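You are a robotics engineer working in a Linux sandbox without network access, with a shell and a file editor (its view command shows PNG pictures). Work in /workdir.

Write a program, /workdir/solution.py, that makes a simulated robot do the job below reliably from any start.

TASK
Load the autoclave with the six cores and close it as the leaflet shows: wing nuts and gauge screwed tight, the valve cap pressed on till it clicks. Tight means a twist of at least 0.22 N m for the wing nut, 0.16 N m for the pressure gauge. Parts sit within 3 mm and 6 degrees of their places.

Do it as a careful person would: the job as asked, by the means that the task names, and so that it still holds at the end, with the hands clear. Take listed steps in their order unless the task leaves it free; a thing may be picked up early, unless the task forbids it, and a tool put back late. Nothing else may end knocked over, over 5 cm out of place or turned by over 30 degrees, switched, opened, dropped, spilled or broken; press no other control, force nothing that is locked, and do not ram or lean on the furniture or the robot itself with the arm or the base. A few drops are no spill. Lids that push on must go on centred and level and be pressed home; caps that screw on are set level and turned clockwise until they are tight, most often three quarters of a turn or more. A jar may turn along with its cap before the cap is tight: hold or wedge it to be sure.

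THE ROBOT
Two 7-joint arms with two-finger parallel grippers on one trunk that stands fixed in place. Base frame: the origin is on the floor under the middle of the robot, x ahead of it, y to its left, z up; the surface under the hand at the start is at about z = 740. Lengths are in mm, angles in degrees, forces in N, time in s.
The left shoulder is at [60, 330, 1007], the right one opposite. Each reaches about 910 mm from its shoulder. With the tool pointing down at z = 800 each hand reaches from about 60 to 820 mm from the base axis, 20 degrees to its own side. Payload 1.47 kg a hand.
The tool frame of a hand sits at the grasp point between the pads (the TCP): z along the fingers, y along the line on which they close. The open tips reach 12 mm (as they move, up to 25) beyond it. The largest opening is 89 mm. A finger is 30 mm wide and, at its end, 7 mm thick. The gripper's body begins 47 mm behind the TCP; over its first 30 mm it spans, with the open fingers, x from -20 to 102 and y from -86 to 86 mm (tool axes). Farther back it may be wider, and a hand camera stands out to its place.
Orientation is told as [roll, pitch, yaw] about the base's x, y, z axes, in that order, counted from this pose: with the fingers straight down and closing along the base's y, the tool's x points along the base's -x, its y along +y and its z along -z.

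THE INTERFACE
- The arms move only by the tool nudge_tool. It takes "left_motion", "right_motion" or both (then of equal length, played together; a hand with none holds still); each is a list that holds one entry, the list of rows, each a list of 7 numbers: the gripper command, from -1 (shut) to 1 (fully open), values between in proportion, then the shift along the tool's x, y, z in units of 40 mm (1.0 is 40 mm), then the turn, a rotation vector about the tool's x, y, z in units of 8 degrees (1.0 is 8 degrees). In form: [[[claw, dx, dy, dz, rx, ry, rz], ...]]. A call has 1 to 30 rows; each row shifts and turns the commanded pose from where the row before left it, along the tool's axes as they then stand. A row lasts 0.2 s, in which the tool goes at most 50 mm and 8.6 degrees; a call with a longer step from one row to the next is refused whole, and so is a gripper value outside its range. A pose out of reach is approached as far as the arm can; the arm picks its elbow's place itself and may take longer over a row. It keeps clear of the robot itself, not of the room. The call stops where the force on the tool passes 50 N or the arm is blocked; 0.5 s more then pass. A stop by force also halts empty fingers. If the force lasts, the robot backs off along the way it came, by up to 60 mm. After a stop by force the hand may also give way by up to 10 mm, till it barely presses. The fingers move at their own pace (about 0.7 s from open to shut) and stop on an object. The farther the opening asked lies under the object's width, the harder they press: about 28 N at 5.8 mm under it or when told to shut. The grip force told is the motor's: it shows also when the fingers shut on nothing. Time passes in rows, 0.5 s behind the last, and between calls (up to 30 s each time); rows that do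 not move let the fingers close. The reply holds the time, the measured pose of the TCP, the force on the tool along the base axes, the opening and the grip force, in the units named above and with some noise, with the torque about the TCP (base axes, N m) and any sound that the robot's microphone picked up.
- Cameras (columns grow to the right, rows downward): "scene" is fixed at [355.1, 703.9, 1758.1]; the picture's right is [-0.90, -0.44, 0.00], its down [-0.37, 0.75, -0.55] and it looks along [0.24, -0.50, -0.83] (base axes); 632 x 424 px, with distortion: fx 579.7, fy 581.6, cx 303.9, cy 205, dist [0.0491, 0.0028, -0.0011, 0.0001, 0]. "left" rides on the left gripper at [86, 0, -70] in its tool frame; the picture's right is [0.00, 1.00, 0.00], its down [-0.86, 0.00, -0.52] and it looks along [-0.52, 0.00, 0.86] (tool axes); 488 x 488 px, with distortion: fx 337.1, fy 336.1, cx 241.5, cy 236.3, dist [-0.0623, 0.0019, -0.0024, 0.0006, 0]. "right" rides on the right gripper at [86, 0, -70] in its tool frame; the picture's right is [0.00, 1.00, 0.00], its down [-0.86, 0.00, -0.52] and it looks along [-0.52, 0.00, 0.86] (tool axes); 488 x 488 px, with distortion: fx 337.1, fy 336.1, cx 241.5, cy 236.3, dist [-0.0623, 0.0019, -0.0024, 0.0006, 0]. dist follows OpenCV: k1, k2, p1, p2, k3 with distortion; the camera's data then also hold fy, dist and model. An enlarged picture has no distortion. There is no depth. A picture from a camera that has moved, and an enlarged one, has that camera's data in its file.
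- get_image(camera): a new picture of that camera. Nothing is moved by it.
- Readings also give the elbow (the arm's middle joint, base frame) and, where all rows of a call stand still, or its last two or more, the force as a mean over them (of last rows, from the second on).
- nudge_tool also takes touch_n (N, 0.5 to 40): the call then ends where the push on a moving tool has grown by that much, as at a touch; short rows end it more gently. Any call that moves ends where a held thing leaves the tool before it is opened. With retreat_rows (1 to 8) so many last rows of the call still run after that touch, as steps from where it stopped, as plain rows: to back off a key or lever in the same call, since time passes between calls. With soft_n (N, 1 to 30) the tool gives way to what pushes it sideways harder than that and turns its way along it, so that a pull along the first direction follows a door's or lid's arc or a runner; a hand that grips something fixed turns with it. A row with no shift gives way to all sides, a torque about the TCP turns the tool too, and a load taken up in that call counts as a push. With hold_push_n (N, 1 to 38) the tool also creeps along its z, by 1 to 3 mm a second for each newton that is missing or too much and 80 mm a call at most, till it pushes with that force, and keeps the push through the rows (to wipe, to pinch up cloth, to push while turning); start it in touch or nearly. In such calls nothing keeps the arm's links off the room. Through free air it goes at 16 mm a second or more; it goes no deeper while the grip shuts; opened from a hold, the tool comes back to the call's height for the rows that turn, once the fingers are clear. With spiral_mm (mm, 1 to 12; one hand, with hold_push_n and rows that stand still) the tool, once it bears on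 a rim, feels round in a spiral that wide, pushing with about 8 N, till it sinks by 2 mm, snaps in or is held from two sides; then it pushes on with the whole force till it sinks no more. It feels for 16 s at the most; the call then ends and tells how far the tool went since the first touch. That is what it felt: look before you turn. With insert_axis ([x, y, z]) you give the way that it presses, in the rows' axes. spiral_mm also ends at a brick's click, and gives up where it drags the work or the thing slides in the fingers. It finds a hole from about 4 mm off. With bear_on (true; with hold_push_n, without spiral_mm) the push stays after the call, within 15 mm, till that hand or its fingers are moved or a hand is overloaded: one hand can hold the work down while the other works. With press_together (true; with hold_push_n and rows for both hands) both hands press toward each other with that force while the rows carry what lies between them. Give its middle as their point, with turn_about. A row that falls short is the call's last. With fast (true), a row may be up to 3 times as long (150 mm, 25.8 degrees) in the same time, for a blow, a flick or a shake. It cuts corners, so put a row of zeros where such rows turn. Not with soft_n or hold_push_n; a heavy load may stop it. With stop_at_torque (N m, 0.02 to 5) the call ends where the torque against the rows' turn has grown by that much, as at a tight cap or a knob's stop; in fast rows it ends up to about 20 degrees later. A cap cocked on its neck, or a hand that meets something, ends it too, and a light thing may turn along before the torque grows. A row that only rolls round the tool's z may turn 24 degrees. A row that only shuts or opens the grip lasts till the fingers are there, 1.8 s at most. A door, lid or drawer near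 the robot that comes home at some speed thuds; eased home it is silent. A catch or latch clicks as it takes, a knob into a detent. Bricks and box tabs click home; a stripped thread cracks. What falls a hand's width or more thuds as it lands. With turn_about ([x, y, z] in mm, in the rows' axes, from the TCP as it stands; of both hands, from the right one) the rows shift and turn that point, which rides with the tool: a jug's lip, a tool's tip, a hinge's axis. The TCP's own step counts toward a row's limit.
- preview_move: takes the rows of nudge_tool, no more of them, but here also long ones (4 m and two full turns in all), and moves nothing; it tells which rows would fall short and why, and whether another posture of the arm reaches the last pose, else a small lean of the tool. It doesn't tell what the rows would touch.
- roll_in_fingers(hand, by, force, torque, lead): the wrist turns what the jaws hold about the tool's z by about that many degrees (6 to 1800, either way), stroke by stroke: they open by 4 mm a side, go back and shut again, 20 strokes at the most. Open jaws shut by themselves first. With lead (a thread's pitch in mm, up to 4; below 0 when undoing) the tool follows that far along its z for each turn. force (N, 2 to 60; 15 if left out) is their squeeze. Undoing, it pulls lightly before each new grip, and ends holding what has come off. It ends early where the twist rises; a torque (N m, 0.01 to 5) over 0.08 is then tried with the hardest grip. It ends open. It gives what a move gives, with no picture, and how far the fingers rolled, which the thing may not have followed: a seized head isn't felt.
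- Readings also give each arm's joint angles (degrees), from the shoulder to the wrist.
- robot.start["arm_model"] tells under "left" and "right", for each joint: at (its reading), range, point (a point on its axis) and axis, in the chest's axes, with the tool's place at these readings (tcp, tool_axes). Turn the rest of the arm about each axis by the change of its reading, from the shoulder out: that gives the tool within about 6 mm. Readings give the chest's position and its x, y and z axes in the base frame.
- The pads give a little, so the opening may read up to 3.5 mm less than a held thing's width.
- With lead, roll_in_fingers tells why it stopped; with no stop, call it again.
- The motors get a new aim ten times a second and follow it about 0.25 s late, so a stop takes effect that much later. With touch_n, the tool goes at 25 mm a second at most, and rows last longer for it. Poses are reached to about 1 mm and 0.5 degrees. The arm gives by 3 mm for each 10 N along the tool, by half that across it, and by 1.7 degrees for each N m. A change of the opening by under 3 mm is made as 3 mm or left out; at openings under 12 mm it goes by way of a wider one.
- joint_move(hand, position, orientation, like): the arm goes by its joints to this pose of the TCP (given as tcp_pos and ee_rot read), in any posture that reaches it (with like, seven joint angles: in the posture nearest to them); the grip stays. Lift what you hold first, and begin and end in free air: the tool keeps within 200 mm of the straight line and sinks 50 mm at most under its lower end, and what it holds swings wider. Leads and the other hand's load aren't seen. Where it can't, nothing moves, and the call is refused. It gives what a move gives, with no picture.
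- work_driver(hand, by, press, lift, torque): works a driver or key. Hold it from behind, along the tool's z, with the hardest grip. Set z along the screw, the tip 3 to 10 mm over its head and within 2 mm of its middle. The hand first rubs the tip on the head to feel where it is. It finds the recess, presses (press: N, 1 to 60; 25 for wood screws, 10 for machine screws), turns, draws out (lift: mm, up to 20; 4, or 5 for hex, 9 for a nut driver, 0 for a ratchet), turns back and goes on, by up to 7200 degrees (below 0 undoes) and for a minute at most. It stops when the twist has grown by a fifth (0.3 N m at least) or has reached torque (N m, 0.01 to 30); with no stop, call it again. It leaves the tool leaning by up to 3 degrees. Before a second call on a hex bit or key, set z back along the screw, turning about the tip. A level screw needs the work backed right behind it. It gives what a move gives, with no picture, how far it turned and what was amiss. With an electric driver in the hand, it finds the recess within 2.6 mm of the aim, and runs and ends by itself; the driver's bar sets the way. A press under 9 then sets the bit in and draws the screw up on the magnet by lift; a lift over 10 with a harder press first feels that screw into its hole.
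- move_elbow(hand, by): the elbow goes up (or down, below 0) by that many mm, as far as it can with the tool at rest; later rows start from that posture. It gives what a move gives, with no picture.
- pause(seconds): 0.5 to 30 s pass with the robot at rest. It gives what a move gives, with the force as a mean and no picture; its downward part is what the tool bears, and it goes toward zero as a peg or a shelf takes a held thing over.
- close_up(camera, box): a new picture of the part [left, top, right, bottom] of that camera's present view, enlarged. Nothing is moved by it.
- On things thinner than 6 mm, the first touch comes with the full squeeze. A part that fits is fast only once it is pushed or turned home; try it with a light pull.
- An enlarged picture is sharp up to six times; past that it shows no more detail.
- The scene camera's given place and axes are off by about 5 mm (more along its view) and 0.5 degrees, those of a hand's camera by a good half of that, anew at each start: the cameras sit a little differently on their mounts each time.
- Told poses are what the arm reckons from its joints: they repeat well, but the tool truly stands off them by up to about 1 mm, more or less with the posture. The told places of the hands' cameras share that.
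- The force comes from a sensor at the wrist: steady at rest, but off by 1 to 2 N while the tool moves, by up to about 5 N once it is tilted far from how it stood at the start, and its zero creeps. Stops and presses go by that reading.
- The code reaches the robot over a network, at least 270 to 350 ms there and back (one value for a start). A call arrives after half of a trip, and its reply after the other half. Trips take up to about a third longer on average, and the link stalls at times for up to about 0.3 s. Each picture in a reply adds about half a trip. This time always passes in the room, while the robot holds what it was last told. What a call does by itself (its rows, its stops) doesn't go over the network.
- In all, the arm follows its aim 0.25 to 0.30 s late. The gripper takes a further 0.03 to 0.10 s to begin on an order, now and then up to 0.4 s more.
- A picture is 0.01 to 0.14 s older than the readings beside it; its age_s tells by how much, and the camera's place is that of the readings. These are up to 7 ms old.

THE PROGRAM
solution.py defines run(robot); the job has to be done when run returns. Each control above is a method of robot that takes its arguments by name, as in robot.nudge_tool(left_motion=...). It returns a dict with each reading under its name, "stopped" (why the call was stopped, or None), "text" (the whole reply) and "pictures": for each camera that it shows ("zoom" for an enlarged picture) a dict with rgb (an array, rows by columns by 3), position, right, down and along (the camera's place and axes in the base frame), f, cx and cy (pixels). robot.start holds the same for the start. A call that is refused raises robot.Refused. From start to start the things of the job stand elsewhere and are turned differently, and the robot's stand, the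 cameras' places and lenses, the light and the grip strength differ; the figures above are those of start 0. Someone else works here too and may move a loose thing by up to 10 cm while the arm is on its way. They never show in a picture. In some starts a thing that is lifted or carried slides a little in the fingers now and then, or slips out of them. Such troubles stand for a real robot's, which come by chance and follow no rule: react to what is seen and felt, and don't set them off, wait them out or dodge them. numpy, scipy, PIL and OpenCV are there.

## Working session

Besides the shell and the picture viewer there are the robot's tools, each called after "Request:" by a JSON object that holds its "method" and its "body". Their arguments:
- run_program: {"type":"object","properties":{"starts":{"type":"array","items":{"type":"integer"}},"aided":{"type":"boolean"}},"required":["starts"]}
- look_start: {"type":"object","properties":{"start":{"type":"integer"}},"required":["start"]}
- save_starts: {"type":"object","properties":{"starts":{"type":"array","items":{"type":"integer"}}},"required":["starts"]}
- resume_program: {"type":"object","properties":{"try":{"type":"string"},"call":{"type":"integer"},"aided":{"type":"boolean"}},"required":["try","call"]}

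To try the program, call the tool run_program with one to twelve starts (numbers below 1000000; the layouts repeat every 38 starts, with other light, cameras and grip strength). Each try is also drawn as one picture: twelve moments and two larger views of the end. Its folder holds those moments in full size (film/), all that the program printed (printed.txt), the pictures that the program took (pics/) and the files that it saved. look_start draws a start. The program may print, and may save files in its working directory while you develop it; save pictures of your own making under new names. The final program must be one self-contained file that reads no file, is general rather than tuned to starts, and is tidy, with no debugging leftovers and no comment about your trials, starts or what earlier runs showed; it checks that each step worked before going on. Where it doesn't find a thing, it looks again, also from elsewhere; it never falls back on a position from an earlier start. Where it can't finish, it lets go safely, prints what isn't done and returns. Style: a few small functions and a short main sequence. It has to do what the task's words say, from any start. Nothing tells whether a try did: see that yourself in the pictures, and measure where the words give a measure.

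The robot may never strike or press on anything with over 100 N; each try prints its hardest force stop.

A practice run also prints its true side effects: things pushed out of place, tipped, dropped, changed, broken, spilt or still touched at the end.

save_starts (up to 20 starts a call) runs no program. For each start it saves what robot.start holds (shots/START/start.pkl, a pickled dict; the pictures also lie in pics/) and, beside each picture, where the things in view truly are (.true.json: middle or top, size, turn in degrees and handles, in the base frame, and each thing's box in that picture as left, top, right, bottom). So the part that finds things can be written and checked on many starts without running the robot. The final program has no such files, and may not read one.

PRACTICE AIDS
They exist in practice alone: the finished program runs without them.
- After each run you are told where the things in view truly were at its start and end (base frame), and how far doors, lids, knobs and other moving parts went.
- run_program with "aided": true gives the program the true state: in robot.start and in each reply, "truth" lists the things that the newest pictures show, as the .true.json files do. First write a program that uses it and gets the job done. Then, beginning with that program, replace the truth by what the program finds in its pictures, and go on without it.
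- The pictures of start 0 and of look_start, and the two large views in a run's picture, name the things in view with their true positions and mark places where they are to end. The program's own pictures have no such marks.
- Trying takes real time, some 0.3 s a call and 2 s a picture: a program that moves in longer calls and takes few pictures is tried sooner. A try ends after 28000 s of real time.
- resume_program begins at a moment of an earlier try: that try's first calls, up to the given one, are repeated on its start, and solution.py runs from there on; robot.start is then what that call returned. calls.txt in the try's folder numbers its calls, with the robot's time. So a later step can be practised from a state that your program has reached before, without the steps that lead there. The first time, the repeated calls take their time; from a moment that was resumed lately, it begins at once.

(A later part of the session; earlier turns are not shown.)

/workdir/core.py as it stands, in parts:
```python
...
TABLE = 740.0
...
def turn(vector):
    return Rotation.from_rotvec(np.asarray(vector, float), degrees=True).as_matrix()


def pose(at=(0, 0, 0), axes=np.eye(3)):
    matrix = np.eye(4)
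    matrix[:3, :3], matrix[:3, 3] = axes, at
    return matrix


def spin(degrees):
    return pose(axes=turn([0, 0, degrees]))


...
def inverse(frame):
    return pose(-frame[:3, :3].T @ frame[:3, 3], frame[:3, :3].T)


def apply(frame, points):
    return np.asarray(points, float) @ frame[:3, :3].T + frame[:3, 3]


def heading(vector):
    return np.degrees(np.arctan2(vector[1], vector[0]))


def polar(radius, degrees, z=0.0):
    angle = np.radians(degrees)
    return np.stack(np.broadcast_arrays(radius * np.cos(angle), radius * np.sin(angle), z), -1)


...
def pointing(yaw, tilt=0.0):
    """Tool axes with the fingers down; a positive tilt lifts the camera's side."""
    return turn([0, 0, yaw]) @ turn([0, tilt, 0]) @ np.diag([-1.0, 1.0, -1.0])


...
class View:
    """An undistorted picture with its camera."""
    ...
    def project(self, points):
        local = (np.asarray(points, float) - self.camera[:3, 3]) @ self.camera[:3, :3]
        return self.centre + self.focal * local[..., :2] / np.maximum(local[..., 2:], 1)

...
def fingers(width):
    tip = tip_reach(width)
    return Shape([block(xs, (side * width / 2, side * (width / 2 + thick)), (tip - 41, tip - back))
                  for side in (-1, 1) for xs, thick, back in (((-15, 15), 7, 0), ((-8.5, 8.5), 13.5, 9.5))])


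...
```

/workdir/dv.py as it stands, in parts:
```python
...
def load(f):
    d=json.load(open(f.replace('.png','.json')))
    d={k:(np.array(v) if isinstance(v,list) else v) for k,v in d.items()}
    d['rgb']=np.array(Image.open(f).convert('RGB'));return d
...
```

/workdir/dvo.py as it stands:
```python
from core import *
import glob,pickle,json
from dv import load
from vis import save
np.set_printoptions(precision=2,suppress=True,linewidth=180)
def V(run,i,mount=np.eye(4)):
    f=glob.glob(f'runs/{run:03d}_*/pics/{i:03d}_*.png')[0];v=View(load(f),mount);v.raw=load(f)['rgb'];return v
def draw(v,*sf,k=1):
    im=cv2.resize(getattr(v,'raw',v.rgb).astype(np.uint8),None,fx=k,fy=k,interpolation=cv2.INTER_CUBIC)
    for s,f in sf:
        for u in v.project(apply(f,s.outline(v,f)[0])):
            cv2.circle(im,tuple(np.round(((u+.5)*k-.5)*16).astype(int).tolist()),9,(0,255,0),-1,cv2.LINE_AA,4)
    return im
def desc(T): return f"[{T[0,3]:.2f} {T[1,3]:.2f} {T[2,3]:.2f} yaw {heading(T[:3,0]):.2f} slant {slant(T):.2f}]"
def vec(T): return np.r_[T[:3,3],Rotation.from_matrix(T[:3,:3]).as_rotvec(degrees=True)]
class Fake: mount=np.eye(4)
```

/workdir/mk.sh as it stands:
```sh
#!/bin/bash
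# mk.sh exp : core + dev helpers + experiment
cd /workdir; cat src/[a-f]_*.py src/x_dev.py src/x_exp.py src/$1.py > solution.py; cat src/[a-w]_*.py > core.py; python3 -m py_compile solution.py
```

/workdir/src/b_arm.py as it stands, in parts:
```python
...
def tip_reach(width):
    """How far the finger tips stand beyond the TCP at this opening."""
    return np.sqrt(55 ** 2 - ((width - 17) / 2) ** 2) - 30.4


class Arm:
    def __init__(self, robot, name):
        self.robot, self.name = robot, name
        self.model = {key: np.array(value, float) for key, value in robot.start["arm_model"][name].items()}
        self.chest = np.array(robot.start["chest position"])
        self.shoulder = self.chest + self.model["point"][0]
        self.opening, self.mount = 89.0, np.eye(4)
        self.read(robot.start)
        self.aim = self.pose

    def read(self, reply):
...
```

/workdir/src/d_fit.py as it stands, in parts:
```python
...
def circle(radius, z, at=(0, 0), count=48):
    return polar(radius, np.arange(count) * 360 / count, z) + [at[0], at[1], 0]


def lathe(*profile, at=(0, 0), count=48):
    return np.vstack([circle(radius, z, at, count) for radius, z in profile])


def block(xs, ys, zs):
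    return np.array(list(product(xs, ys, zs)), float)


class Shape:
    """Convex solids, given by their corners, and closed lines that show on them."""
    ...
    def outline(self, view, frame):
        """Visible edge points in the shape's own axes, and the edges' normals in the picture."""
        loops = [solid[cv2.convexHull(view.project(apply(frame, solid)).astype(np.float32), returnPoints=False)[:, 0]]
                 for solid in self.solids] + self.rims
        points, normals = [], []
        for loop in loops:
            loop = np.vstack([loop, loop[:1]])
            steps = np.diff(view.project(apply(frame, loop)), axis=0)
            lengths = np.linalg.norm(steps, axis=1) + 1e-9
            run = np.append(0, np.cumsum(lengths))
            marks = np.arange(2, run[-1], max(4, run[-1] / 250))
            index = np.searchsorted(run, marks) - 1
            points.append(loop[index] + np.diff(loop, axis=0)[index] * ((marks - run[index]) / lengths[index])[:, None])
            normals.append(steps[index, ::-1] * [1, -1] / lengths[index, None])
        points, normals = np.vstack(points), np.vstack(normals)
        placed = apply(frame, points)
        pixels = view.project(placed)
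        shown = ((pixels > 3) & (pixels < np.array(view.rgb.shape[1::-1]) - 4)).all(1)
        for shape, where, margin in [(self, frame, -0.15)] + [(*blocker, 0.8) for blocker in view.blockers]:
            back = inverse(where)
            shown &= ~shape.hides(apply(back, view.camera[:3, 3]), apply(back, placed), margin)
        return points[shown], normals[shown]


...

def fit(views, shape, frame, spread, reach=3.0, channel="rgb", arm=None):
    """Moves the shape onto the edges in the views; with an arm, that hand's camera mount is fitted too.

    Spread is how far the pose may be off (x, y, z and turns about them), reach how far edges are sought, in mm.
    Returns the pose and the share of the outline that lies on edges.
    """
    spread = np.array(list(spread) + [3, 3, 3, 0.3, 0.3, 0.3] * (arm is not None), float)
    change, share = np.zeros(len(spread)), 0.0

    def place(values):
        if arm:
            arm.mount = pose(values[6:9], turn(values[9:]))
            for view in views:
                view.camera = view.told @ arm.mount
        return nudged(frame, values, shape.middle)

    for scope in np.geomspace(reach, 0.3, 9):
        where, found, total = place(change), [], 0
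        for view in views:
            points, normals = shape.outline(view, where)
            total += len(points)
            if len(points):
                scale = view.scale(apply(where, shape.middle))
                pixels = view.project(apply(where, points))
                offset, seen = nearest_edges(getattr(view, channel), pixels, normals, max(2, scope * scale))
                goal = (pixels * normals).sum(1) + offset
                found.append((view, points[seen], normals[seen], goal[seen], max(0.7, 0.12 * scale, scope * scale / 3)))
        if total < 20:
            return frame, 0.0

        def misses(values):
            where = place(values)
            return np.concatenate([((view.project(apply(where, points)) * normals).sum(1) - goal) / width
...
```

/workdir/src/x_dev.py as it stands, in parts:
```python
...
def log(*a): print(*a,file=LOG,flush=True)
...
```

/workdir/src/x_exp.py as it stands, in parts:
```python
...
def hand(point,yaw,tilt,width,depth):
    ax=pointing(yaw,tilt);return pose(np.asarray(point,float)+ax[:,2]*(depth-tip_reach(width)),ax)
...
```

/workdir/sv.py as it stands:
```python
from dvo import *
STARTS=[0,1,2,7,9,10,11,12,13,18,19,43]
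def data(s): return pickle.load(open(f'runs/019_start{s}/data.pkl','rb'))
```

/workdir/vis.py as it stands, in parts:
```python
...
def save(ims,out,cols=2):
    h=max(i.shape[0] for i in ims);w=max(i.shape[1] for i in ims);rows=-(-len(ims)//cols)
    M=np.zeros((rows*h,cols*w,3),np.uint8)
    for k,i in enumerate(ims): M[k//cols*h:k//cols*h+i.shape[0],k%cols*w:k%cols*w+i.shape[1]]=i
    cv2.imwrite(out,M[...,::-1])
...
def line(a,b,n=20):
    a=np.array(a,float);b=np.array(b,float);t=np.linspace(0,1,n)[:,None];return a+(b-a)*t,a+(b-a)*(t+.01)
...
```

View /workdir/v/a.png

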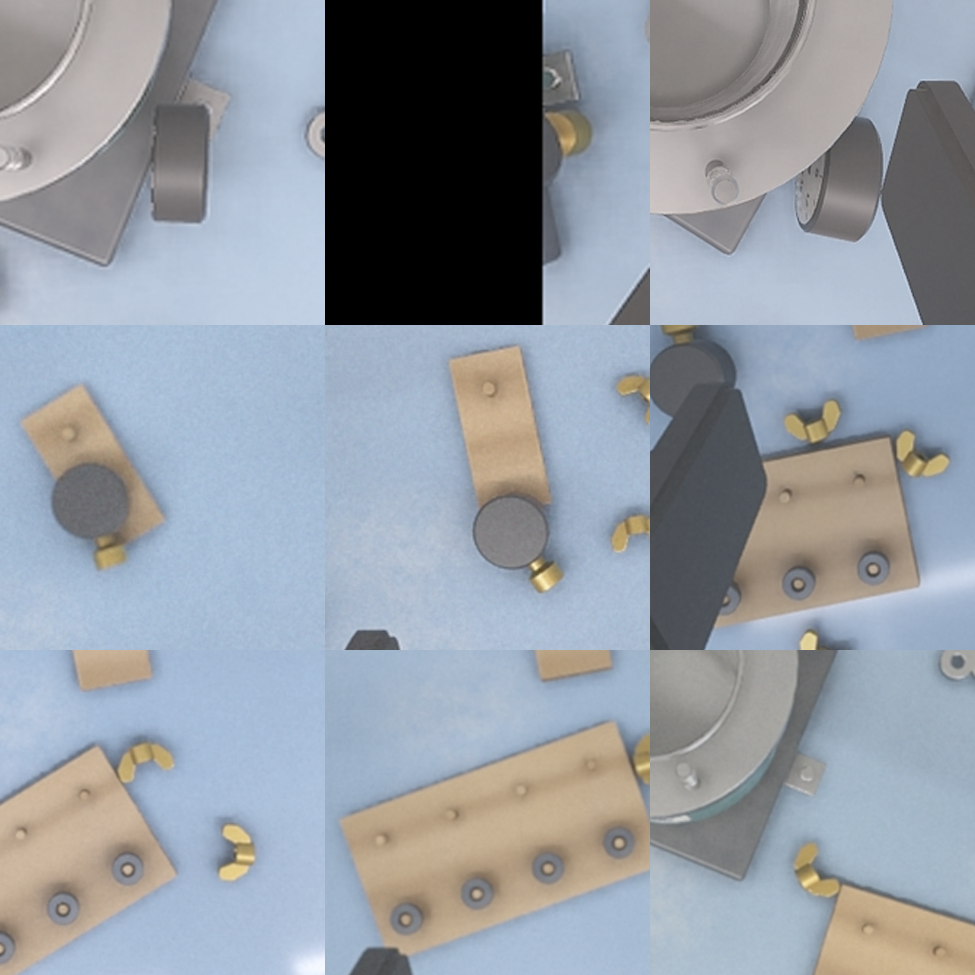

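```bash
cd /workdir
cat > m7.py <<'E'
from sv import *
def chroma(rgb):
    l=np.log(rgb+8.);return np.stack([l[...,0]-l[...,2],l[...,1]-(l[...,0]+l[...,2])/2,l.mean(-1)],-1)
R={}
for s in STARTS:
    D=data(s)
    for name,pic,T in D['survey']:
        v=View(pic);c=chroma(v.rgb);sub=c[:330:3,::3].reshape(-1,3);m=np.median(sub[sub[:,0]<np.percentile(sub[:,0],50)],0)
        R.setdefault('TABLE',[]).append(m)
        for (k,p),t in D['truth'].items():
            p=np.array(p);off={'lower carrier':polar(38,t['yaw']+30,744-p[2]),'core shelf':polar(38,t['yaw']+30,743-p[2]),'concrete core':[0,0,12],'red seal':[55,0,4],'autoclave lid':polar(40,t['yaw']+180,746-p[2]),'thick washer':[7.5,0,3],'wing nut':[0,0,4]}[k]
            for kk,q in [(k,p+off)]+([('wood',p+[22,0,-9])] if k=='thick washer' else []):
                u=v.project(q).round().astype(int)
                if 0<=u[0]<488 and 0<=u[1]<280: R.setdefault(kk,[]).append(c[u[1],u[0]]-m)
for k,x in R.items():
    x=np.array(x);print(k,len(x),*[np.percentile(x[:,i],[2,15,50,85,98]).round(2) for i in range(3)])
ims=[]
for s,i in ((7,1),(7,4),(19,4),(13,4),(11,1),(2,3)):
    v=View(data(s)['survey'][i][1]);c=chroma(v.rgb);sub=c[:330:3,::3].reshape(-1,3);m=np.median(sub[sub[:,0]<np.percentile(sub[:,0],50)],0)
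    ims.append(cv2.resize(cv2.applyColorMap(np.clip((c[...,0]-m[0]+.2)*150,0,255).astype(np.uint8),cv2.COLORMAP_TURBO)[...,::-1],(325,325),interpolation=cv2.INTER_AREA))
save(ims,'v/a.png',3)
E
python3 m7.py
```

```text
TABLE 72 [-0.41 -0.35 -0.29 -0.25 -0.22] [-0.01 -0.01  0.    0.01  0.01] [4.93 5.01 5.15 5.22 5.27]
lower carrier 27 [0.26 0.27 0.28 0.29 0.29] [-0.02 -0.01 -0.01 -0.   -0.  ] [-0.22 -0.17 -0.13 -0.05  0.15]
core shelf 16 [0.48 0.98 1.01 1.03 1.05] [0.04 0.17 0.18 0.19 0.19] [-0.41 -0.37 -0.31 -0.13 -0.03]
concrete core 93 [0.29 0.3  0.3  0.31 0.32] [-0.01 -0.01 -0.01 -0.    0.  ] [0.11 0.14 0.17 0.2  0.22]
red seal 24 [0.13 0.39 0.96 1.04 1.09] [-0.25 -0.25 -0.24 -0.14 -0.05] [-0.61 -0.5  -0.39 -0.13 -0.08]
thick washer 20 [0.23 0.23 0.26 0.34 0.38] [-0.02 -0.02 -0.02 -0.01 -0.01] [-0.73 -0.64 -0.56 -0.44 -0.38]
wood 27 [0.66 0.68 0.72 0.73 0.74] [0.03 0.03 0.03 0.04 0.04] [-0.31 -0.26 -0.2  -0.13 -0.09]
wing nut 36 [0.08 0.48 0.84 0.96 1.02] [-0.01  0.04  0.13  0.16  0.19] [-0.92 -0.5  -0.35 -0.18  0.04]
autoclave lid 29 [0.26 0.27 0.28 0.29 0.29] [-0.02 -0.01 -0.01 -0.   -0.  ] [-0.2  -0.18 -0.12 -0.08  0.  ]
```

View /workdir/v/a.png

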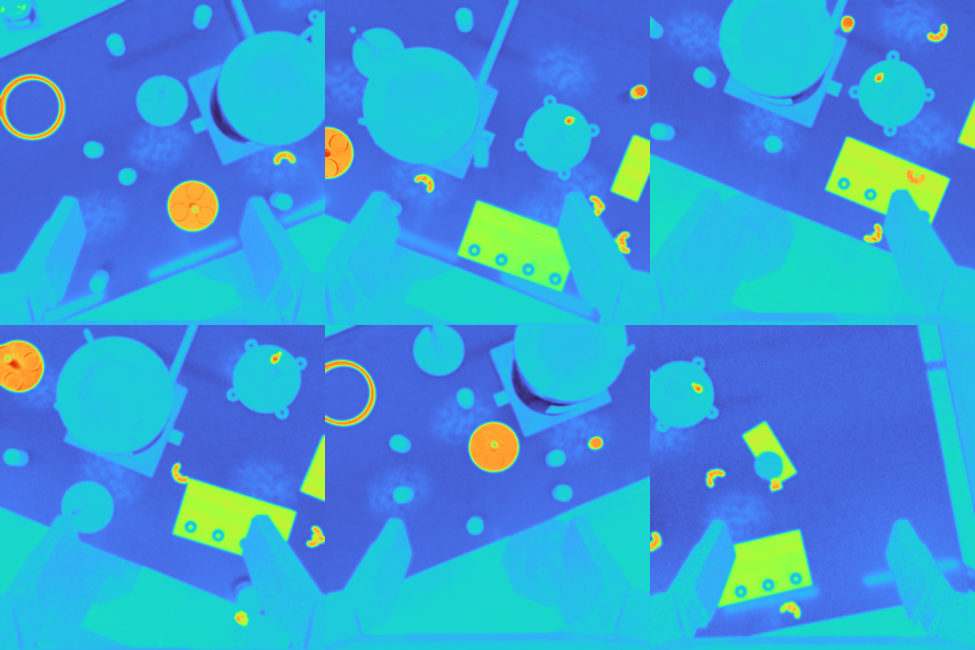

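```bash
cd /workdir
cat > src/c_view.py <<'E'


# ---------------------------------------------------------------- pictures

CAMERA = pose([86, 0, -70], np.array([[0, 1, 0], [-0.857, 0, -0.515], [-0.515, 0, 0.857]]).T)
GREY, BRASS, RED, BARE, WOOD = range(5)


def ramp(values, low, high):
    return np.clip((values - low) / (high - low), 0, 1)


class View:
    """An undistorted picture from a hand's camera, with the things that may hide others in it."""

    def __init__(self, picture, arm, blockers=()):
        u, _, v = np.linalg.svd(np.column_stack([picture["right"], picture["down"], picture["along"]]))
        self.arm, self.told = arm, pose(picture["position"], u @ v)
        self.focal, self.centre = picture["f"], np.array([picture["cx"], picture["cy"]])
        self.rgb = cv2.GaussianBlur(picture["rgb"].astype(np.float32), (0, 0), 0.8)
        self.blockers = [(fingers(arm.width), arm.pose), *blockers]
        self.colours = self.sort_colours()

    @property
    def camera(self):
        return self.told @ self.arm.mount

    def sort_colours(self):
        """How surely each pixel is grey, brass, red, bare bench or wood. The bench's blue gives the colour cast."""
        red, green, blue = np.log(self.rgb + 8).transpose(2, 0, 1)
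        hues = np.dstack([red - blue, green - (red + blue) / 2])
        if self.arm.tint is None:
            self.arm.tint = np.median(hues[hues[..., 0] < np.percentile(hues[..., 0], 40)], axis=0)
        warmth, yellow = (hues - self.arm.tint).transpose(2, 0, 1)
        bare, warm = ramp(warmth, 0.21, 0.13), ramp(warmth, 0.42, 0.56)
        brass, red = warm * ramp(yellow, 0.045, 0.085), warm * ramp(yellow, -0.06, -0.14)
        colours = np.dstack([1 - bare - warm, brass, red, bare, warm - brass - red]).astype(np.float32)
        shape, frame = self.blockers[0]
        for solid in shape.solids:
            cv2.fillConvexPoly(colours[..., GREY], cv2.convexHull(self.project(apply(frame, solid)).astype(np.int32)), 0)
        return colours
E
echo
```

```text
(no output)
```

```bash
cd /workdir; cat > src/c_view.py <<'E'


# ---------------------------------------------------------------- pictures

CAMERA = pose([86, 0, -70], np.array([[0, 1, 0], [-0.857, 0, -0.515], [-0.515, 0, 0.857]]).T)
GREY, BRASS, RED, BARE, WOOD = range(5)


def ramp(values, low, high):
    return np.clip((values - low) / (high - low), 0, 1)


def fill(image, corners, value):
    """Paints the convex hull of the corners, which are given as row and column."""
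    cv2.fillConvexPoly(image, cv2.convexHull(np.round(16 * corners[:, 1::-1]).astype(np.int32)), float(value), shift=4)


def disc(radius):
    return cv2.getStructuringElement(cv2.MORPH_ELLIPSE, (2 * int(radius) + 1,) * 2)


class View:
    """An undistorted picture from a hand's camera, with the things that may hide others in it."""

    def __init__(self, picture, arm, blockers=()):
        u, _, v = np.linalg.svd(np.column_stack([picture["right"], picture["down"], picture["along"]]))
        self.arm, self.told = arm, pose(picture["position"], u @ v)
        self.focal, self.centre = picture["f"], np.array([picture["cx"], picture["cy"]])
        self.rgb = cv2.GaussianBlur(picture["rgb"].astype(np.float32), (0, 0), 0.8)
        self.blockers = [(fingers(arm.width), arm.pose), *blockers]
        self.colours = self.sort_colours()

    @property
    def camera(self):
        return self.told @ self.arm.mount

    def scale(self, point):
        """Pixels to the mm at this point."""
        return self.focal / max(20, apply(inverse(self.camera), point)[2])

    def project(self, points):
        local = apply(inverse(self.camera), points)
        return self.centre + self.focal * local[..., :2] / np.maximum(local[..., 2:], 1)

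    def sort_colours(self):
        """How surely each pixel is grey, brass, red, bare bench or wood. The blue bench gives the colour cast."""
        red, green, blue = np.log(self.rgb + 8).transpose(2, 0, 1)
        hues = np.dstack([red - blue, green - (red + blue) / 2])
        if self.arm.tint is None:
            self.arm.tint = np.median(hues[hues[..., 0] <= np.percentile(hues[..., 0], 50)], axis=0)
        warmth, yellow = (hues - self.arm.tint).transpose(2, 0, 1)
        bare, warm = ramp(warmth, 0.21, 0.13), ramp(warmth, 0.42, 0.56)
        brass, red = warm * ramp(yellow, 0.045, 0.085), warm * ramp(yellow, -0.06, -0.14)
        shown, (hand, frame) = np.ones(warmth.shape, np.float32), self.blockers[0]
        for solid in hand.solids:
            fill(shown, self.project(apply(frame, solid))[:, ::-1], 0)
        return np.dstack([1 - bare - warm, brass, red, bare, warm - brass - red]) * cv2.erode(shown, disc(4))[..., None]

    def plan(self, colour, corner, size, cell=1):
        """A colour as it lies on a level grid whose rows run along x from the corner."""
        steps = self.camera[:3, :3].T @ np.column_stack([[0, cell, 0], [cell, 0, 0], corner - self.camera[:3, 3]])
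        lens = np.array([[self.focal, 0, self.centre[0]], [0, self.focal, self.centre[1]], [0, 0, 1]])
        return cv2.warpPerspective(self.colours[..., colour].astype(np.float32), lens @ steps, size[::-1],
                                   flags=cv2.INTER_LINEAR | cv2.WARP_INVERSE_MAP)


def snap(arm, point=None, radius=None, blockers=()):
    """A picture from the hand's camera, enlarged round a point if one is given."""
    box = [0, 0, 488, 488]
    if radius:
        x, y, depth = apply(inverse(arm.pose @ CAMERA @ arm.mount), point)
        half = np.clip(337 * radius / depth, 41, 243)
        u, v = np.clip([241.5 + 337 * x / depth, 236.3 + 337 * y / depth], half, 487 - half)
        box = [int(edge) for edge in (u - half, v - half, u + half, v + half)]
    return View(arm.robot.close_up(camera=arm.name, box=box)["pictures"]["zoom"], arm, blockers)


def viewpoint(arm, point, distance, wrist, tilt, lean=0):
    """The tool pose that centres the point in the camera, leaning away from the shoulder by so many degrees."""
    bearing = heading(point - arm.shoulder)
    axes = turn(polar(lean, bearing - 90)) @ pointing(bearing + wrist, tilt)
    return pose(point - axes @ apply(CAMERA, [0, 0, distance]), axes)
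E
python3 - <<'E'
s=open('src/d_fit.py').read()
s=s.replace('''            arm.mount = pose(values[6:9], turn(values[9:]))
            for view in views:
                view.camera = view.told @ arm.mount
''','''            arm.mount = pose(values[6:9], turn(values[9:]))
''').replace('reach=3.0, channel="rgb", arm=None','reach=3.0, arm=None').replace("getattr(view, channel)","view.rgb")
s+='''

def match(view, kind, point, reach):
    """Resting poses of a kind within reach of the point, each with how well it suits the colours, the best first."""
    cell, size = 1 + (reach > 150 or kind.shape.radius > 50), kind.shape.radius
    half, eye = int((1.2 * size + 12) / cell), view.camera[:3, 3]
    span, middle = half + reach // cell, np.append(point[:2], TABLE + kind.level)
    seen = {colour: view.plan(colour, middle - [span * cell, span * cell, 0], (2 * span + 1,) * 2, cell)
            for colour in set(kind.colours)}
    found = []
    for rest in kind.rests[::3 if reach > 150 and len(kind.rests) > 12 else 1]:
        frame = pose(np.append(point[:2] - apply(rest, kind.shape.middle)[:2], TABLE)) @ rest
        layers = sorted(zip([apply(frame, solid) for solid in kind.shape.solids], kind.colours), key=lambda layer: layer[0][:, 2].max())
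        stencil = np.full((2 * half + 1,) * 2, BARE, np.uint8)
        for corners, colour in layers + [(apply(frame, hole), BARE) for hole in kind.holes]:
            fill(stencil, (eye + (corners - eye) * (middle[2] - eye[2]) / (corners[:, 2:] - eye[2]) - middle) / cell + half, colour)
        score = weights = 0
        for colour, image in seen.items():
            inside = (stencil == colour).astype(np.float32)
            if inside.sum() * cell ** 2 > 40:
                band = cv2.dilate(inside, disc(6 / cell)) - inside
                weight = inside.sum() ** 0.5
                score = score + weight * cv2.matchTemplate(image, inside / inside.sum() - band / band.sum(), cv2.TM_CCORR)
                weights += weight
        score /= weights
        for peak in np.argwhere((score > 0.3) & (score == cv2.dilate(score, disc(14 / cell)))):
            found.append((score[tuple(peak)], pose([*(peak * cell - reach // cell * cell), 0]) @ frame))
    return sorted(found, key=lambda entry: -entry[0])
'''
open('src/d_fit.py','w').write(s)
s=open('src/b_arm.py').read()
s=s.replace("self.opening, self.mount = 89.0, np.eye(4)","self.opening, self.mount, self.tint = 89.0, np.eye(4), None")
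open('src/b_arm.py','w').write(s)
E
cat > src/e_parts.py <<'E'


# ---------------------------------------------------------------- the parts; each stands on z = 0 as it is to be fitted

STUDS = [polar(66, 45 + 90 * k) for k in range(4)]
RINGS = [polar(28.5, 120 * k) for k in range(3)]
VALVE = polar(36, 0)
WING = [(6.5, 2.2), (12, 2.8), (18.9, 12), (18.9, 18.8), (17.3, 21.5), (12, 21.9), (10.4, 20.3), (6.5, 12)]
ROUND = range(0, 360, 15)


def fingers(width):
    half, tip = width / 2, tip_reach(width)
    solids = [block((-15, 15), (half, half + 7), (tip - 41, tip)),
              block((-8.5, 8.5), (half, half + 13.5), (tip - 41, tip - 9.5)),
              np.vstack([block((-14, 14), (half, half + 24), [tip - 41]), block((-14, 14), (0, half + 52), [tip - 70])])]
    return Shape(solids + [solid * [1, -1, 1] for solid in solids])


def ring_lines(z):
    return [circle(radius, z, at) for at in RINGS for radius in (15.5, 17.3)]


def standing(period=1, step=15):
    return [spin(yaw) for yaw in range(0, period, step)]


def lying(height, period=360, step=15):
    return [spin(yaw) @ pose([0, 0, height], turn([90, 0, 0])) for yaw in range(0, period, step)]


class Grip:
    """Ways to hold a part such that the jaws close on a line of it, as tool poses in the part's axes."""

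    def __init__(self, line, width, yaws, tilts, shifts, depths, axes=np.eye(3)):
        self.line, self.width = np.linspace(*np.array(line, float), 25), width
        self.tools = np.array([pose(self.line[12], axes @ pointing(yaw, tilt)) @ pose([shift, 0, depth - tip_reach(width)])
                               for yaw, tilt, shift, depth in product(yaws, tilts, shifts, depths)])

    def bite(self, tools):
        """How much of the line lies well between the pads."""
        local = (self.line - tools[:, None, :3, 3]) @ tools[:, :3, :3]
        inside = (np.abs(local[..., 0]) < 13) & (local[..., 2] < tip_reach(self.width) - 1)
        return inside.mean(1) * np.linalg.norm(self.line[-1] - self.line[0])


class Kind:
    """A sort of part: its shape and colours, how it may lie about, and how it may be held."""

    def __init__(self, name, shape, colours, level, rests, turns, grips, holes=(), drop=2.5):
        self.name, self.shape, self.colours, self.level, self.rests = name, shape, colours, level, rests
        self.turns, self.grips, self.holes, self.drop = np.array([spin(yaw) for yaw in turns]), grips, holes, drop


def axis(top, bottom, at=(0, 0)):
    return [(*at, top), (*at, bottom)]


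POT = Shape([lathe((78, -12), (78, -0.5), (77.5, 0), count=96)]
            + [lathe((3.8, 0), (3.8, 31), (2.6, 33), at=at, count=16) for at in STUDS],
            [circle(77.75, -0.2, count=96), circle(48.2, 3, count=96)])
WALL = Shape([np.vstack([polar(radius, [15 * k, 15 * k + 15], z) for radius in radii for z in (-100, top)])
              for k in range(24) for radii, top in (((48.4, 51), 3), ((51, 78), 0))] + POT.solids[1:])
FOOT = Shape([block((-83, 83), (-83, 83), (-100, -84)), block((-14, 14), (-110, 110), (-100, -90)),
              block((83, 500), (-10, 10), (-100, -78)), lathe((49, -100), (49, -80))])

LEANS = (-20, -10, 0, 10, 20, 30)
ASKEW = (-90, -55, -45, -32, 32, 45, 55, 90)
CARRIER = Kind("carrier", Shape([lathe((46.5, 0), (46.5, 4), count=72), lathe((7, 4), (7, 32), count=24),
                                 lathe((4, 32), (4, 76), (2.3, 78), count=16)], ring_lines(7)),
               [GREY] * 3, 4, standing(120), (0, 120, 240), [Grip(axis(76, 50), 8, range(0, 120, 15), LEANS, [0], [10])])
SHELF = Kind("shelf", Shape([lathe((46.5, 0), (46.5, 3), count=72), lathe((7.5, 3), (7.5, 28), count=24)],
                            ring_lines(6) + [circle(4.5, 28, count=24)]),
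             [BRASS] * 2, 3, standing(120), (0, 120, 240), [Grip(axis(28, 12), 15, range(0, 120, 15), LEANS, [0], [6])])
CORE = Kind("core", Shape([lathe((13.2, 0), (14, 0.8), (14, 23.2), (13.2, 24))], [circle(13.7, 23.7)]),
            [GREY], 14, standing() + lying(14, 180, 30), ROUND,
            [Grip(axis(23.5, 6), 28, [0], LEANS, (-7, 0, 7), (0, 7)), Grip(axis(23, 1), 28, [0], ASKEW, [0], [6])], drop=20)
SEAL = Kind("seal", Shape([lathe((58, 0), (59, 1), (59, 7), (58, 8), count=96)], [circle(52.3, 8, count=96)]),
            [RED], 5, standing(), ROUND, [Grip(axis(8, 0, (0, 54.3)), 9, (0, 180), (-8, 0, 8), [0], [2.5])],
            holes=[circle(52, 5)], drop=6)
LID = Kind("lid", Shape([lathe((60.4, 0), (60.4, 6), count=96), lathe((11, 6), (11, 32), count=24),
                         lathe((5, 32), (5, 39), (3.8, 41), count=16), lathe((7, 6), (7, 11), at=VALVE, count=16),
                         lathe((3, 11), (3, 26), at=VALVE, count=12)]
                        + [lathe((11.5, 0), (11.5, 6), at=at, count=24) for at in STUDS],
                        [circle(4.8, 6, at, 24) for at in STUDS]),
           [GREY] * 3 + [BRASS] * 2 + [GREY] * 4, 6, standing(360, 10), [0], [Grip(axis(32, 12), 22, ROUND, LEANS, [0], [7])])
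WASHER = Kind("washer", Shape([lathe((10, 0), (10.5, 0.5), (10.5, 4.5), (10, 5))], [circle(4.6, 5, count=24)]),
              [GREY], 18, [pose([0, 0, 15]), np.eye(4)], ROUND, [Grip(axis(5, 0), 21, [0], (-10, 0, 10, 20), (-6, 0, 6), [3.5])],
              holes=[circle(4.3, 5)], drop=6)
NUT = Kind("wing nut", Shape([lathe((7.4, 0), (8, 0.6), (8, 11.4), (7.4, 12), count=32)]
                             + [np.array([(side * x, y, z) for x, z in WING for y in (-2, 2)]) for side in (-1, 1)]),
           [BRASS] * 3, 9, lying(8) + standing(180), (0, 180),
           [Grip(axis(18.8, 12), 37.8, [90], ASKEW, (-11, -7, 0, 7, 11), (3, 6)),
            Grip([(-12, 0, 11), (12, 0, 11)], 22, (0, 180), [0], (-6, 0, 6), [6], turn([90, 0, 0]))], drop=3.5)
GAUGE = Kind("gauge", Shape([lathe((10, 0), (10.5, 0.5), (10.5, 12.5), (5, 15), count=32), lathe((4.5, 15), (4.5, 22), count=16),
                             apply(pose([0, 0, 46], turn([90, 0, 0])), lathe((23.5, -11), (25, -9.5), (25, 9.5), (23.5, 11)))]),
             [BRASS, BRASS, GREY], 16, lying(11) + standing(180), (0, 180),
             [Grip([(0, -9.5, 46), (0, 9.5, 46)], 50, [90], (-20, 0, 20) + ASKEW, (-6, 0, 6), [10])], drop=1)
CAP = Kind("valve cap", Shape([lathe((11, 0), (11, 14)), lathe((11, 14), (11, 24), (9.5, 26))]),
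           [GREY, RED], 20, standing() + lying(11, 360, 30), ROUND,
           [Grip(axis(24, 8), 22, [0], (-30, -20, 0, 20, 30, 40, 50), (-7, 0, 7), [5]), Grip(axis(24, 2), 22, [0], ASKEW, [0], [6])])
KINDS = [CARRIER, SHELF, CORE, SEAL, LID, WASHER, NUT, GAUGE, CAP]
E
./mk.sh x7; cat > sv.py <<'E'
from dvo import *
import time
STARTS=[0,1,2,7,9,10,11,12,13,18,19,43]
def data(s): return pickle.load(open(f'runs/019_start{s}/data.pkl','rb'))
class FA:
    def __init__(s,name): s.name=name;s.mount=np.eye(4);s.tint=None;s.width=88.8
def views(D):
    A={n:FA(n) for n in ('left','right')}
    def mk(p):
        a=A[p[0]];a.pose=p[2];v=View(p[1],a);v.raw=p[1]['rgb'];return v
    S=[mk(p) for p in D['survey']];C={n:[mk(p) for p in D['calib'][n]] for n in A}
    return A,S,C
E
cat > m8.py <<'E'
from sv import *
POTK=Kind('pot',Shape([lathe((78,-12),(78,0))]),[GREY],100,[pose([0,0,100])],[0],[])
for s in STARTS:
    D=data(s);A,S,C=views(D)
    tints=[]
    for v in S:
        a=FA('x');a.pose=v.blockers[0][1];v.arm,old=a,v.arm;v.sort_colours();v.arm=old;tints.append(round(float(a.tint[0]),2))
    print(s,tints,D['pot'][:2])
    for kind,n in zip(KINDS,(1,1,6,1,1,4,4,1,1)):
        t=time.time()
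        F=sorted([e for v in S for e in match(v,kind,v.camera[:3,3],290)],key=lambda e:-e[0]);out=[]
        for sc,f in F:
            p=apply(f,kind.shape.middle)
            if all(np.linalg.norm(p[:2]-q[:2])>25+kind.shape.radius/2 for _,q in out): out.append((sc,p))
        print('  ',kind.name,f'{time.time()-t:.1f}s',' '.join(f'{sc:.2f}' for sc,p in out[:n]),'|',' '.join(f'{sc:.2f}({p[0]:.0f},{p[1]:.0f})' for sc,p in out[n:n+2]),'<',out[n-1][1][:2].round() if len(out)>=n else None)
E
python3 m8.py
```

```text
0 [-0.35, -0.34, -0.34, -0.3, -0.3, -0.31] [546.  63.]
   carrier 0.1s 0.93 | 0.50(473,93) 0.49(757,-121) < [701. 233.]
   shelf 0.1s 0.93 |  < [563. 229.]
   core 0.2s 0.91 0.90 0.90 0.88 0.87 0.79 | 0.66(480,129) 0.63(529,365) < [354. 265.]
   seal 0.0s 0.59 |  < [670. 415.]
   lid 0.3s 0.89 | 0.52(248,-130) 0.49(250,-480) < [ 732. -138.]
   washer 0.0s 0.81 0.81 0.77 0.74 | 0.64(768,-190) 0.59(546,167) < [ 410. -264.]
   wing nut 0.1s 0.77 0.71 0.71 0.69 | 0.62(612,-70) 0.44(734,-98) < [ 504. -378.]
   gauge 0.2s 0.75 | 0.63(524,-272) 0.62(298,54) < [ 608. -102.]
   valve cap 0.1s 0.86 | 0.34(340,227) 0.33(610,394) < [692.  84.]
1 [-0.26, -0.26, -0.26, -0.24, -0.22, -0.24] [649. -41.]
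   carrier 0.1s 0.92 | 0.51(356,-656) 0.50(804,-204) < [512. -72.]
   shelf 0.1s 0.94 |  < [792. 388.]
   core 0.2s 0.89 0.88 0.81 0.81 0.79 0.77 | 0.65(644,-130) 0.58(540,370) < [595. 281.]
   seal 0.0s 0.85 |  < [748. 184.]
   lid 0.3s 0.64 | 0.52(918,140) 0.48(356,72) < [ 808. -170.]
   washer 0.0s 0.80 0.77 0.77 0.76 | 0.63(581,149) 0.57(646,55) < [ 466. -190.]
   wing nut 0.1s 0.75 0.74 0.73 0.63 | 0.60(922,-230) 0.44(772,-184) < [ 596. -484.]
   gauge 0.2s 0.73 | 0.67(540,358) 0.63(726,295) < [ 920. -256.]
   valve cap 0.1s 0.85 | 0.42(797,193) 0.36(722,124) < [ 832. -288.]
2 [-0.26, -0.26, -0.22, -0.31, -0.31, -0.31] [497.   9.]
   carrier 0.1s 0.93 | 0.50(230,120) 0.48(234,-496) < [596. 154.]
   shelf 0.1s 0.93 |  < [358. 172.]
   core 0.2s 0.91 0.89 0.88 0.84 0.80 0.69 | 0.68(652,698) 0.68(258,-52) < [256.  50.]
   seal 0.0s 0.63 |  < [588. 340.]
   lid 0.3s 0.81 | 0.46(754,94) 0.46(1028,-338) < [ 720. -216.]
   washer 0.0s 0.79 0.79 0.78 0.76 | 0.61(500,110) 0.57(498,-86) < [ 352. -262.]
   wing nut 0.2s 0.77 0.76 0.75 0.74 | 0.66(950,137) 0.61(882,185) < [ 298. -340.]
   gauge 0.3s 0.76 | 0.66(344,-668) 0.66(714,694) < [ 550. -354.]
   valve cap 0.1s 0.84 | 0.42(788,388) 0.39(554,361) < [ 614. -102.]
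7 [-0.27, -0.26, -0.27, -0.21, -0.21, -0.22] [550. -34.]
   carrier 0.1s 0.94 | 0.52(539,-85) 0.49(464,673) < [613. 101.]
   shelf 0.1s 0.92 |  < [412. 121.]
   core 0.2s 0.91 0.86 0.85 0.83 0.75 0.70 | 0.59(809,415) 0.56(280,-657) < [352. 325.]
   seal 0.0s 0.59 |  < [690. 323.]
   lid 0.2s 0.72 | 0.50(250,133) 0.50(254,485) < [ 602. -249.]
   washer 0.0s 0.80 0.79 0.79 0.77 | 0.58(544,57) 0.58(546,-289) < [ 360. -234.]
   wing nut 0.1s 0.75 0.72 0.70 0.69 | 0.47(526,-139) 0.45(456,124) < [ 468. -433.]
   gauge 0.2s 0.62 | 0.61(716,-19) 0.61(350,331) < [730. 639.]
   valve cap 0.1s 0.85 | 0.35(716,353) 0.35(855,397) < [ 728. -345.]
9 [-0.31, -0.3, -0.31, -0.36, -0.36, -0.36] [496.  12.]
   carrier 0.1s 0.94 | 0.50(230,123) 0.50(234,501) < [438. 203.]
   shelf 0.1s  |  < None
   core 0.2s 0.88 0.87 0.81 0.68 0.67 0.67 | 0.64(503,72) 0.64(700,701) < [658. 701.]
   seal 0.0s 0.78 |  < [630. 333.]
   lid 0.2s 0.67 | 0.46(246,135) 0.46(1029,-338) < [ 636. -188.]
   washer 0.0s 0.81 0.78 0.77 0.76 | 0.72(674,-119) 0.57(509,70) < [ 340. -214.]
   wing nut 0.1s 0.81 0.81 0.79 0.68 | 0.62(1006,371) 0.60(526,-218) < [ 655. -319.]
   gauge 0.2s 0.81 | 0.66(981,2) 0.65(569,68) < [ 495. -218.]
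   valve cap 0.1s 0.84 | 0.38(584,343) 0.34(492,287) < [354. -96.]
10 [-0.38, -0.37, -0.37, -0.33, -0.33, -0.34] [548. -42.]
   carrier 0.2s 0.95 | 0.56(482,-84) 0.54(810,206) < [620. 147.]
   shelf 0.1s 0.93 |  < [390.  69.]
   core 0.2s 0.92 0.92 0.89 0.81 0.79 0.70 | 0.65(788,434) 0.62(300,-656) < [616.  28.]
   seal 0.0s 0.74 |  < [398. 219.]
   lid 0.3s 0.88 | 0.51(252,-131) 0.50(254,-480) < [ 582. -253.]
   washer 0.0s 0.83 0.79 0.78 0.76 | 0.71(546,-146) 0.65(708,95) < [ 368. -251.]
   wing nut 0.1s 0.75 0.71 0.70 0.69 | 0.62(750,-294) 0.53(1028,168) < [ 488. -414.]
   gauge 0.2s 0.68 | 0.67(724,-282) 0.64(786,420) < [718. 188.]
   valve cap 0.1s 0.83 | 0.38(344,225) 0.35(554,60) < [ 456. -134.]
11 [-0.31, -0.3, -0.3, -0.3, -0.28, -0.3] [648. -43.]
   carrier 0.1s 0.92 | 0.51(364,-650) 0.49(810,-177) < [772. 129.]
   shelf 0.1s 0.91 |  < [572.  99.]
   core 0.2s 0.92 0.89 0.88 0.87 0.84 0.81 | 0.66(644,-133) 0.57(714,29) < [638. 257.]
   seal 0.0s 0.57 |  < [766. 321.]
   lid 0.3s 0.71 | 0.50(930,100) 0.48(358,71) < [ 836. -162.]
   washer 0.0s 0.79 0.76 0.75 0.75 | 0.58(652,-136) 0.57(640,59) < [ 508. -314.]
   wing nut 0.2s 0.73 0.69 0.68 0.67 | 0.64(686,-187) 0.59(550,90) < [ 574. -446.]
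   gauge 0.2s 0.79 | 0.61(672,117) 0.60(698,33) < [ 710. -187.]
   valve cap 0.1s 0.84 | 0.40(804,311) 0.35(738,357) < [506. -63.]
12 [-0.23, -0.23, -0.24, -0.27, -0.27, -0.28] [546.   7.]
   carrier 0.1s 0.95 | 0.52(721,-196) 0.45(276,240) < [658. 174.]
   shelf 0.1s 0.95 |  < [478. 252.]
   core 0.2s 0.91 0.90 0.89 0.89 0.83 0.77 | 0.72(483,-64) 0.71(720,700) < [366. 284.]
   seal 0.0s 0.76 |  < [650. 378.]
   lid 0.3s 0.74 | 0.49(256,486) 0.48(255,-130) < [ 709. -168.]
   washer 0.1s 0.79 0.79 0.78 0.76 | 0.56(547,-88) 0.55(684,-102) < [ 369. -194.]
   wing nut 0.2s 0.74 0.74 0.70 0.69 | 0.58(495,-366) 0.49(496,228) < [ 601. -456.]
   gauge 0.3s 0.73 | 0.64(772,518) 0.63(735,20) < [497. -64.]
   valve cap 0.1s 0.84 | 0.37(696,358) 0.36(682,406) < [ 493. -190.]
13 [-0.25, -0.25, -0.25, -0.24, -0.23, -0.25] [603. -38.]
   carrier 0.1s 0.87 | 0.52(328,56) 0.51(322,361) < [420. -39.]
   shelf 0.1s 0.95 |  < [607. 173.]
   core 0.2s 0.90 0.89 0.86 0.86 0.85 0.82 | 0.63(602,-130) 0.55(493,-73) < [454. 281.]
   seal 0.0s 0.73 |  < [747. 205.]
   lid 0.3s 0.87 | 0.49(328,-340) 0.45(308,-67) < [ 760. -247.]
   washer 0.0s 0.80 0.79 0.79 0.79 | 0.56(600,-134) 0.55(706,-210) < [ 468. -270.]
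   wing nut 0.1s 0.75 0.74 0.72 0.68 | 0.61(344,-368) 0.48(798,-248) < [ 530. -436.]
   gauge 0.3s 0.71 | 0.58(674,15) 0.57(599,323) < [ 374. -368.]
   valve cap 0.1s 0.85 | 0.42(786,191) 0.40(609,67) < [ 548. -516.]
18 [-0.42, -0.4, -0.41, -0.29, -0.29, -0.3] [ 689. -133.]
   carrier 0.1s 0.93 | 0.50(376,650) 0.48(739,-116) < [748. 272.]
   shelf 0.1s 0.92 |  < [579. 342.]
   core 0.2s 0.89 0.88 0.88 0.88 0.77 0.73 | 0.70(757,-576) 0.66(722,180) < [748. 540.]
   seal 0.0s 0.57 |  < [754. 426.]
   lid 0.3s 0.73 | 0.49(362,642) 0.47(359,72) < [ 756. -135.]
   washer 0.0s 0.79 0.77 0.76 0.76 | 0.61(646,214) 0.60(783,-196) < [ 561. -178.]
   wing nut 0.2s 0.73 0.72 0.72 0.70 | 0.62(465,-290) 0.46(609,310) < [505.  53.]
   gauge 0.2s 0.74 | 0.66(704,182) 0.60(755,-588) < [ 485. -270.]
   valve cap 0.1s 0.54 | 0.34(790,398) 0.34(778,464) < [ 721. -252.]
19 [-0.26, -0.25, -0.26, -0.26, -0.25, -0.27] [649. -37.]
   carrier 0.1s 0.94 | 0.50(366,-651) 0.48(946,118) < [519. 235.]
   shelf 0.1s 0.90 |  < [522. 426.]
   core 0.2s 0.91 0.91 0.90 0.87 0.82 0.81 | 0.62(647,-126) 0.58(494,-215) < [644. 336.]
   seal 0.0s 0.55 |  < [742. 406.]
   lid 0.3s 0.81 | 0.48(359,72) 0.47(355,-75) < [ 679. -232.]
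   washer 0.0s 0.79 0.78 0.77 0.76 | 0.57(639,61) 0.56(653,-170) < [ 497. -212.]
   wing nut 0.2s 0.83 0.80 0.72 0.71 | 0.61(886,-204) 0.44(696,-201) < [ 432. -297.]
   gauge 0.2s 0.64 | 0.61(695,35) 0.61(942,84) < [ 872. -180.]
   valve cap 0.1s 0.87 | 0.38(693,363) 0.36(717,441) < [ 757. -112.]
43 [-0.29, -0.28, -0.27, -0.28, -0.28, -0.28] [498. -91.]
   carrier 0.1s 0.94 | 0.55(474,-91) 0.50(1014,-189) < [644.  25.]
   shelf 0.1s 0.95 |  < [410. 111.]
   core 0.2s 0.91 0.89 0.86 0.75 0.70 0.69 | 0.68(258,46) 0.64(506,-179) < [250. -51.]
   seal 0.0s 0.77 |  < [634. 349.]
   lid 0.3s 0.82 | 0.46(1030,-337) 0.45(460,-99) < [ 556. -287.]
   washer 0.0s 0.81 0.77 0.77 0.72 | 0.67(552,149) 0.60(498,-197) < [ 310. -363.]
   wing nut 0.2s 0.80 0.79 0.78 0.69 | 0.59(1012,97) 0.58(562,-539) < [ 354. -104.]
   gauge 0.3s 0.70 | 0.64(306,60) 0.62(570,-71) < [326. 353.]
   valve cap 0.1s 0.84 | 0.35(682,369) 0.35(618,395) < [ 486. -517.]
```

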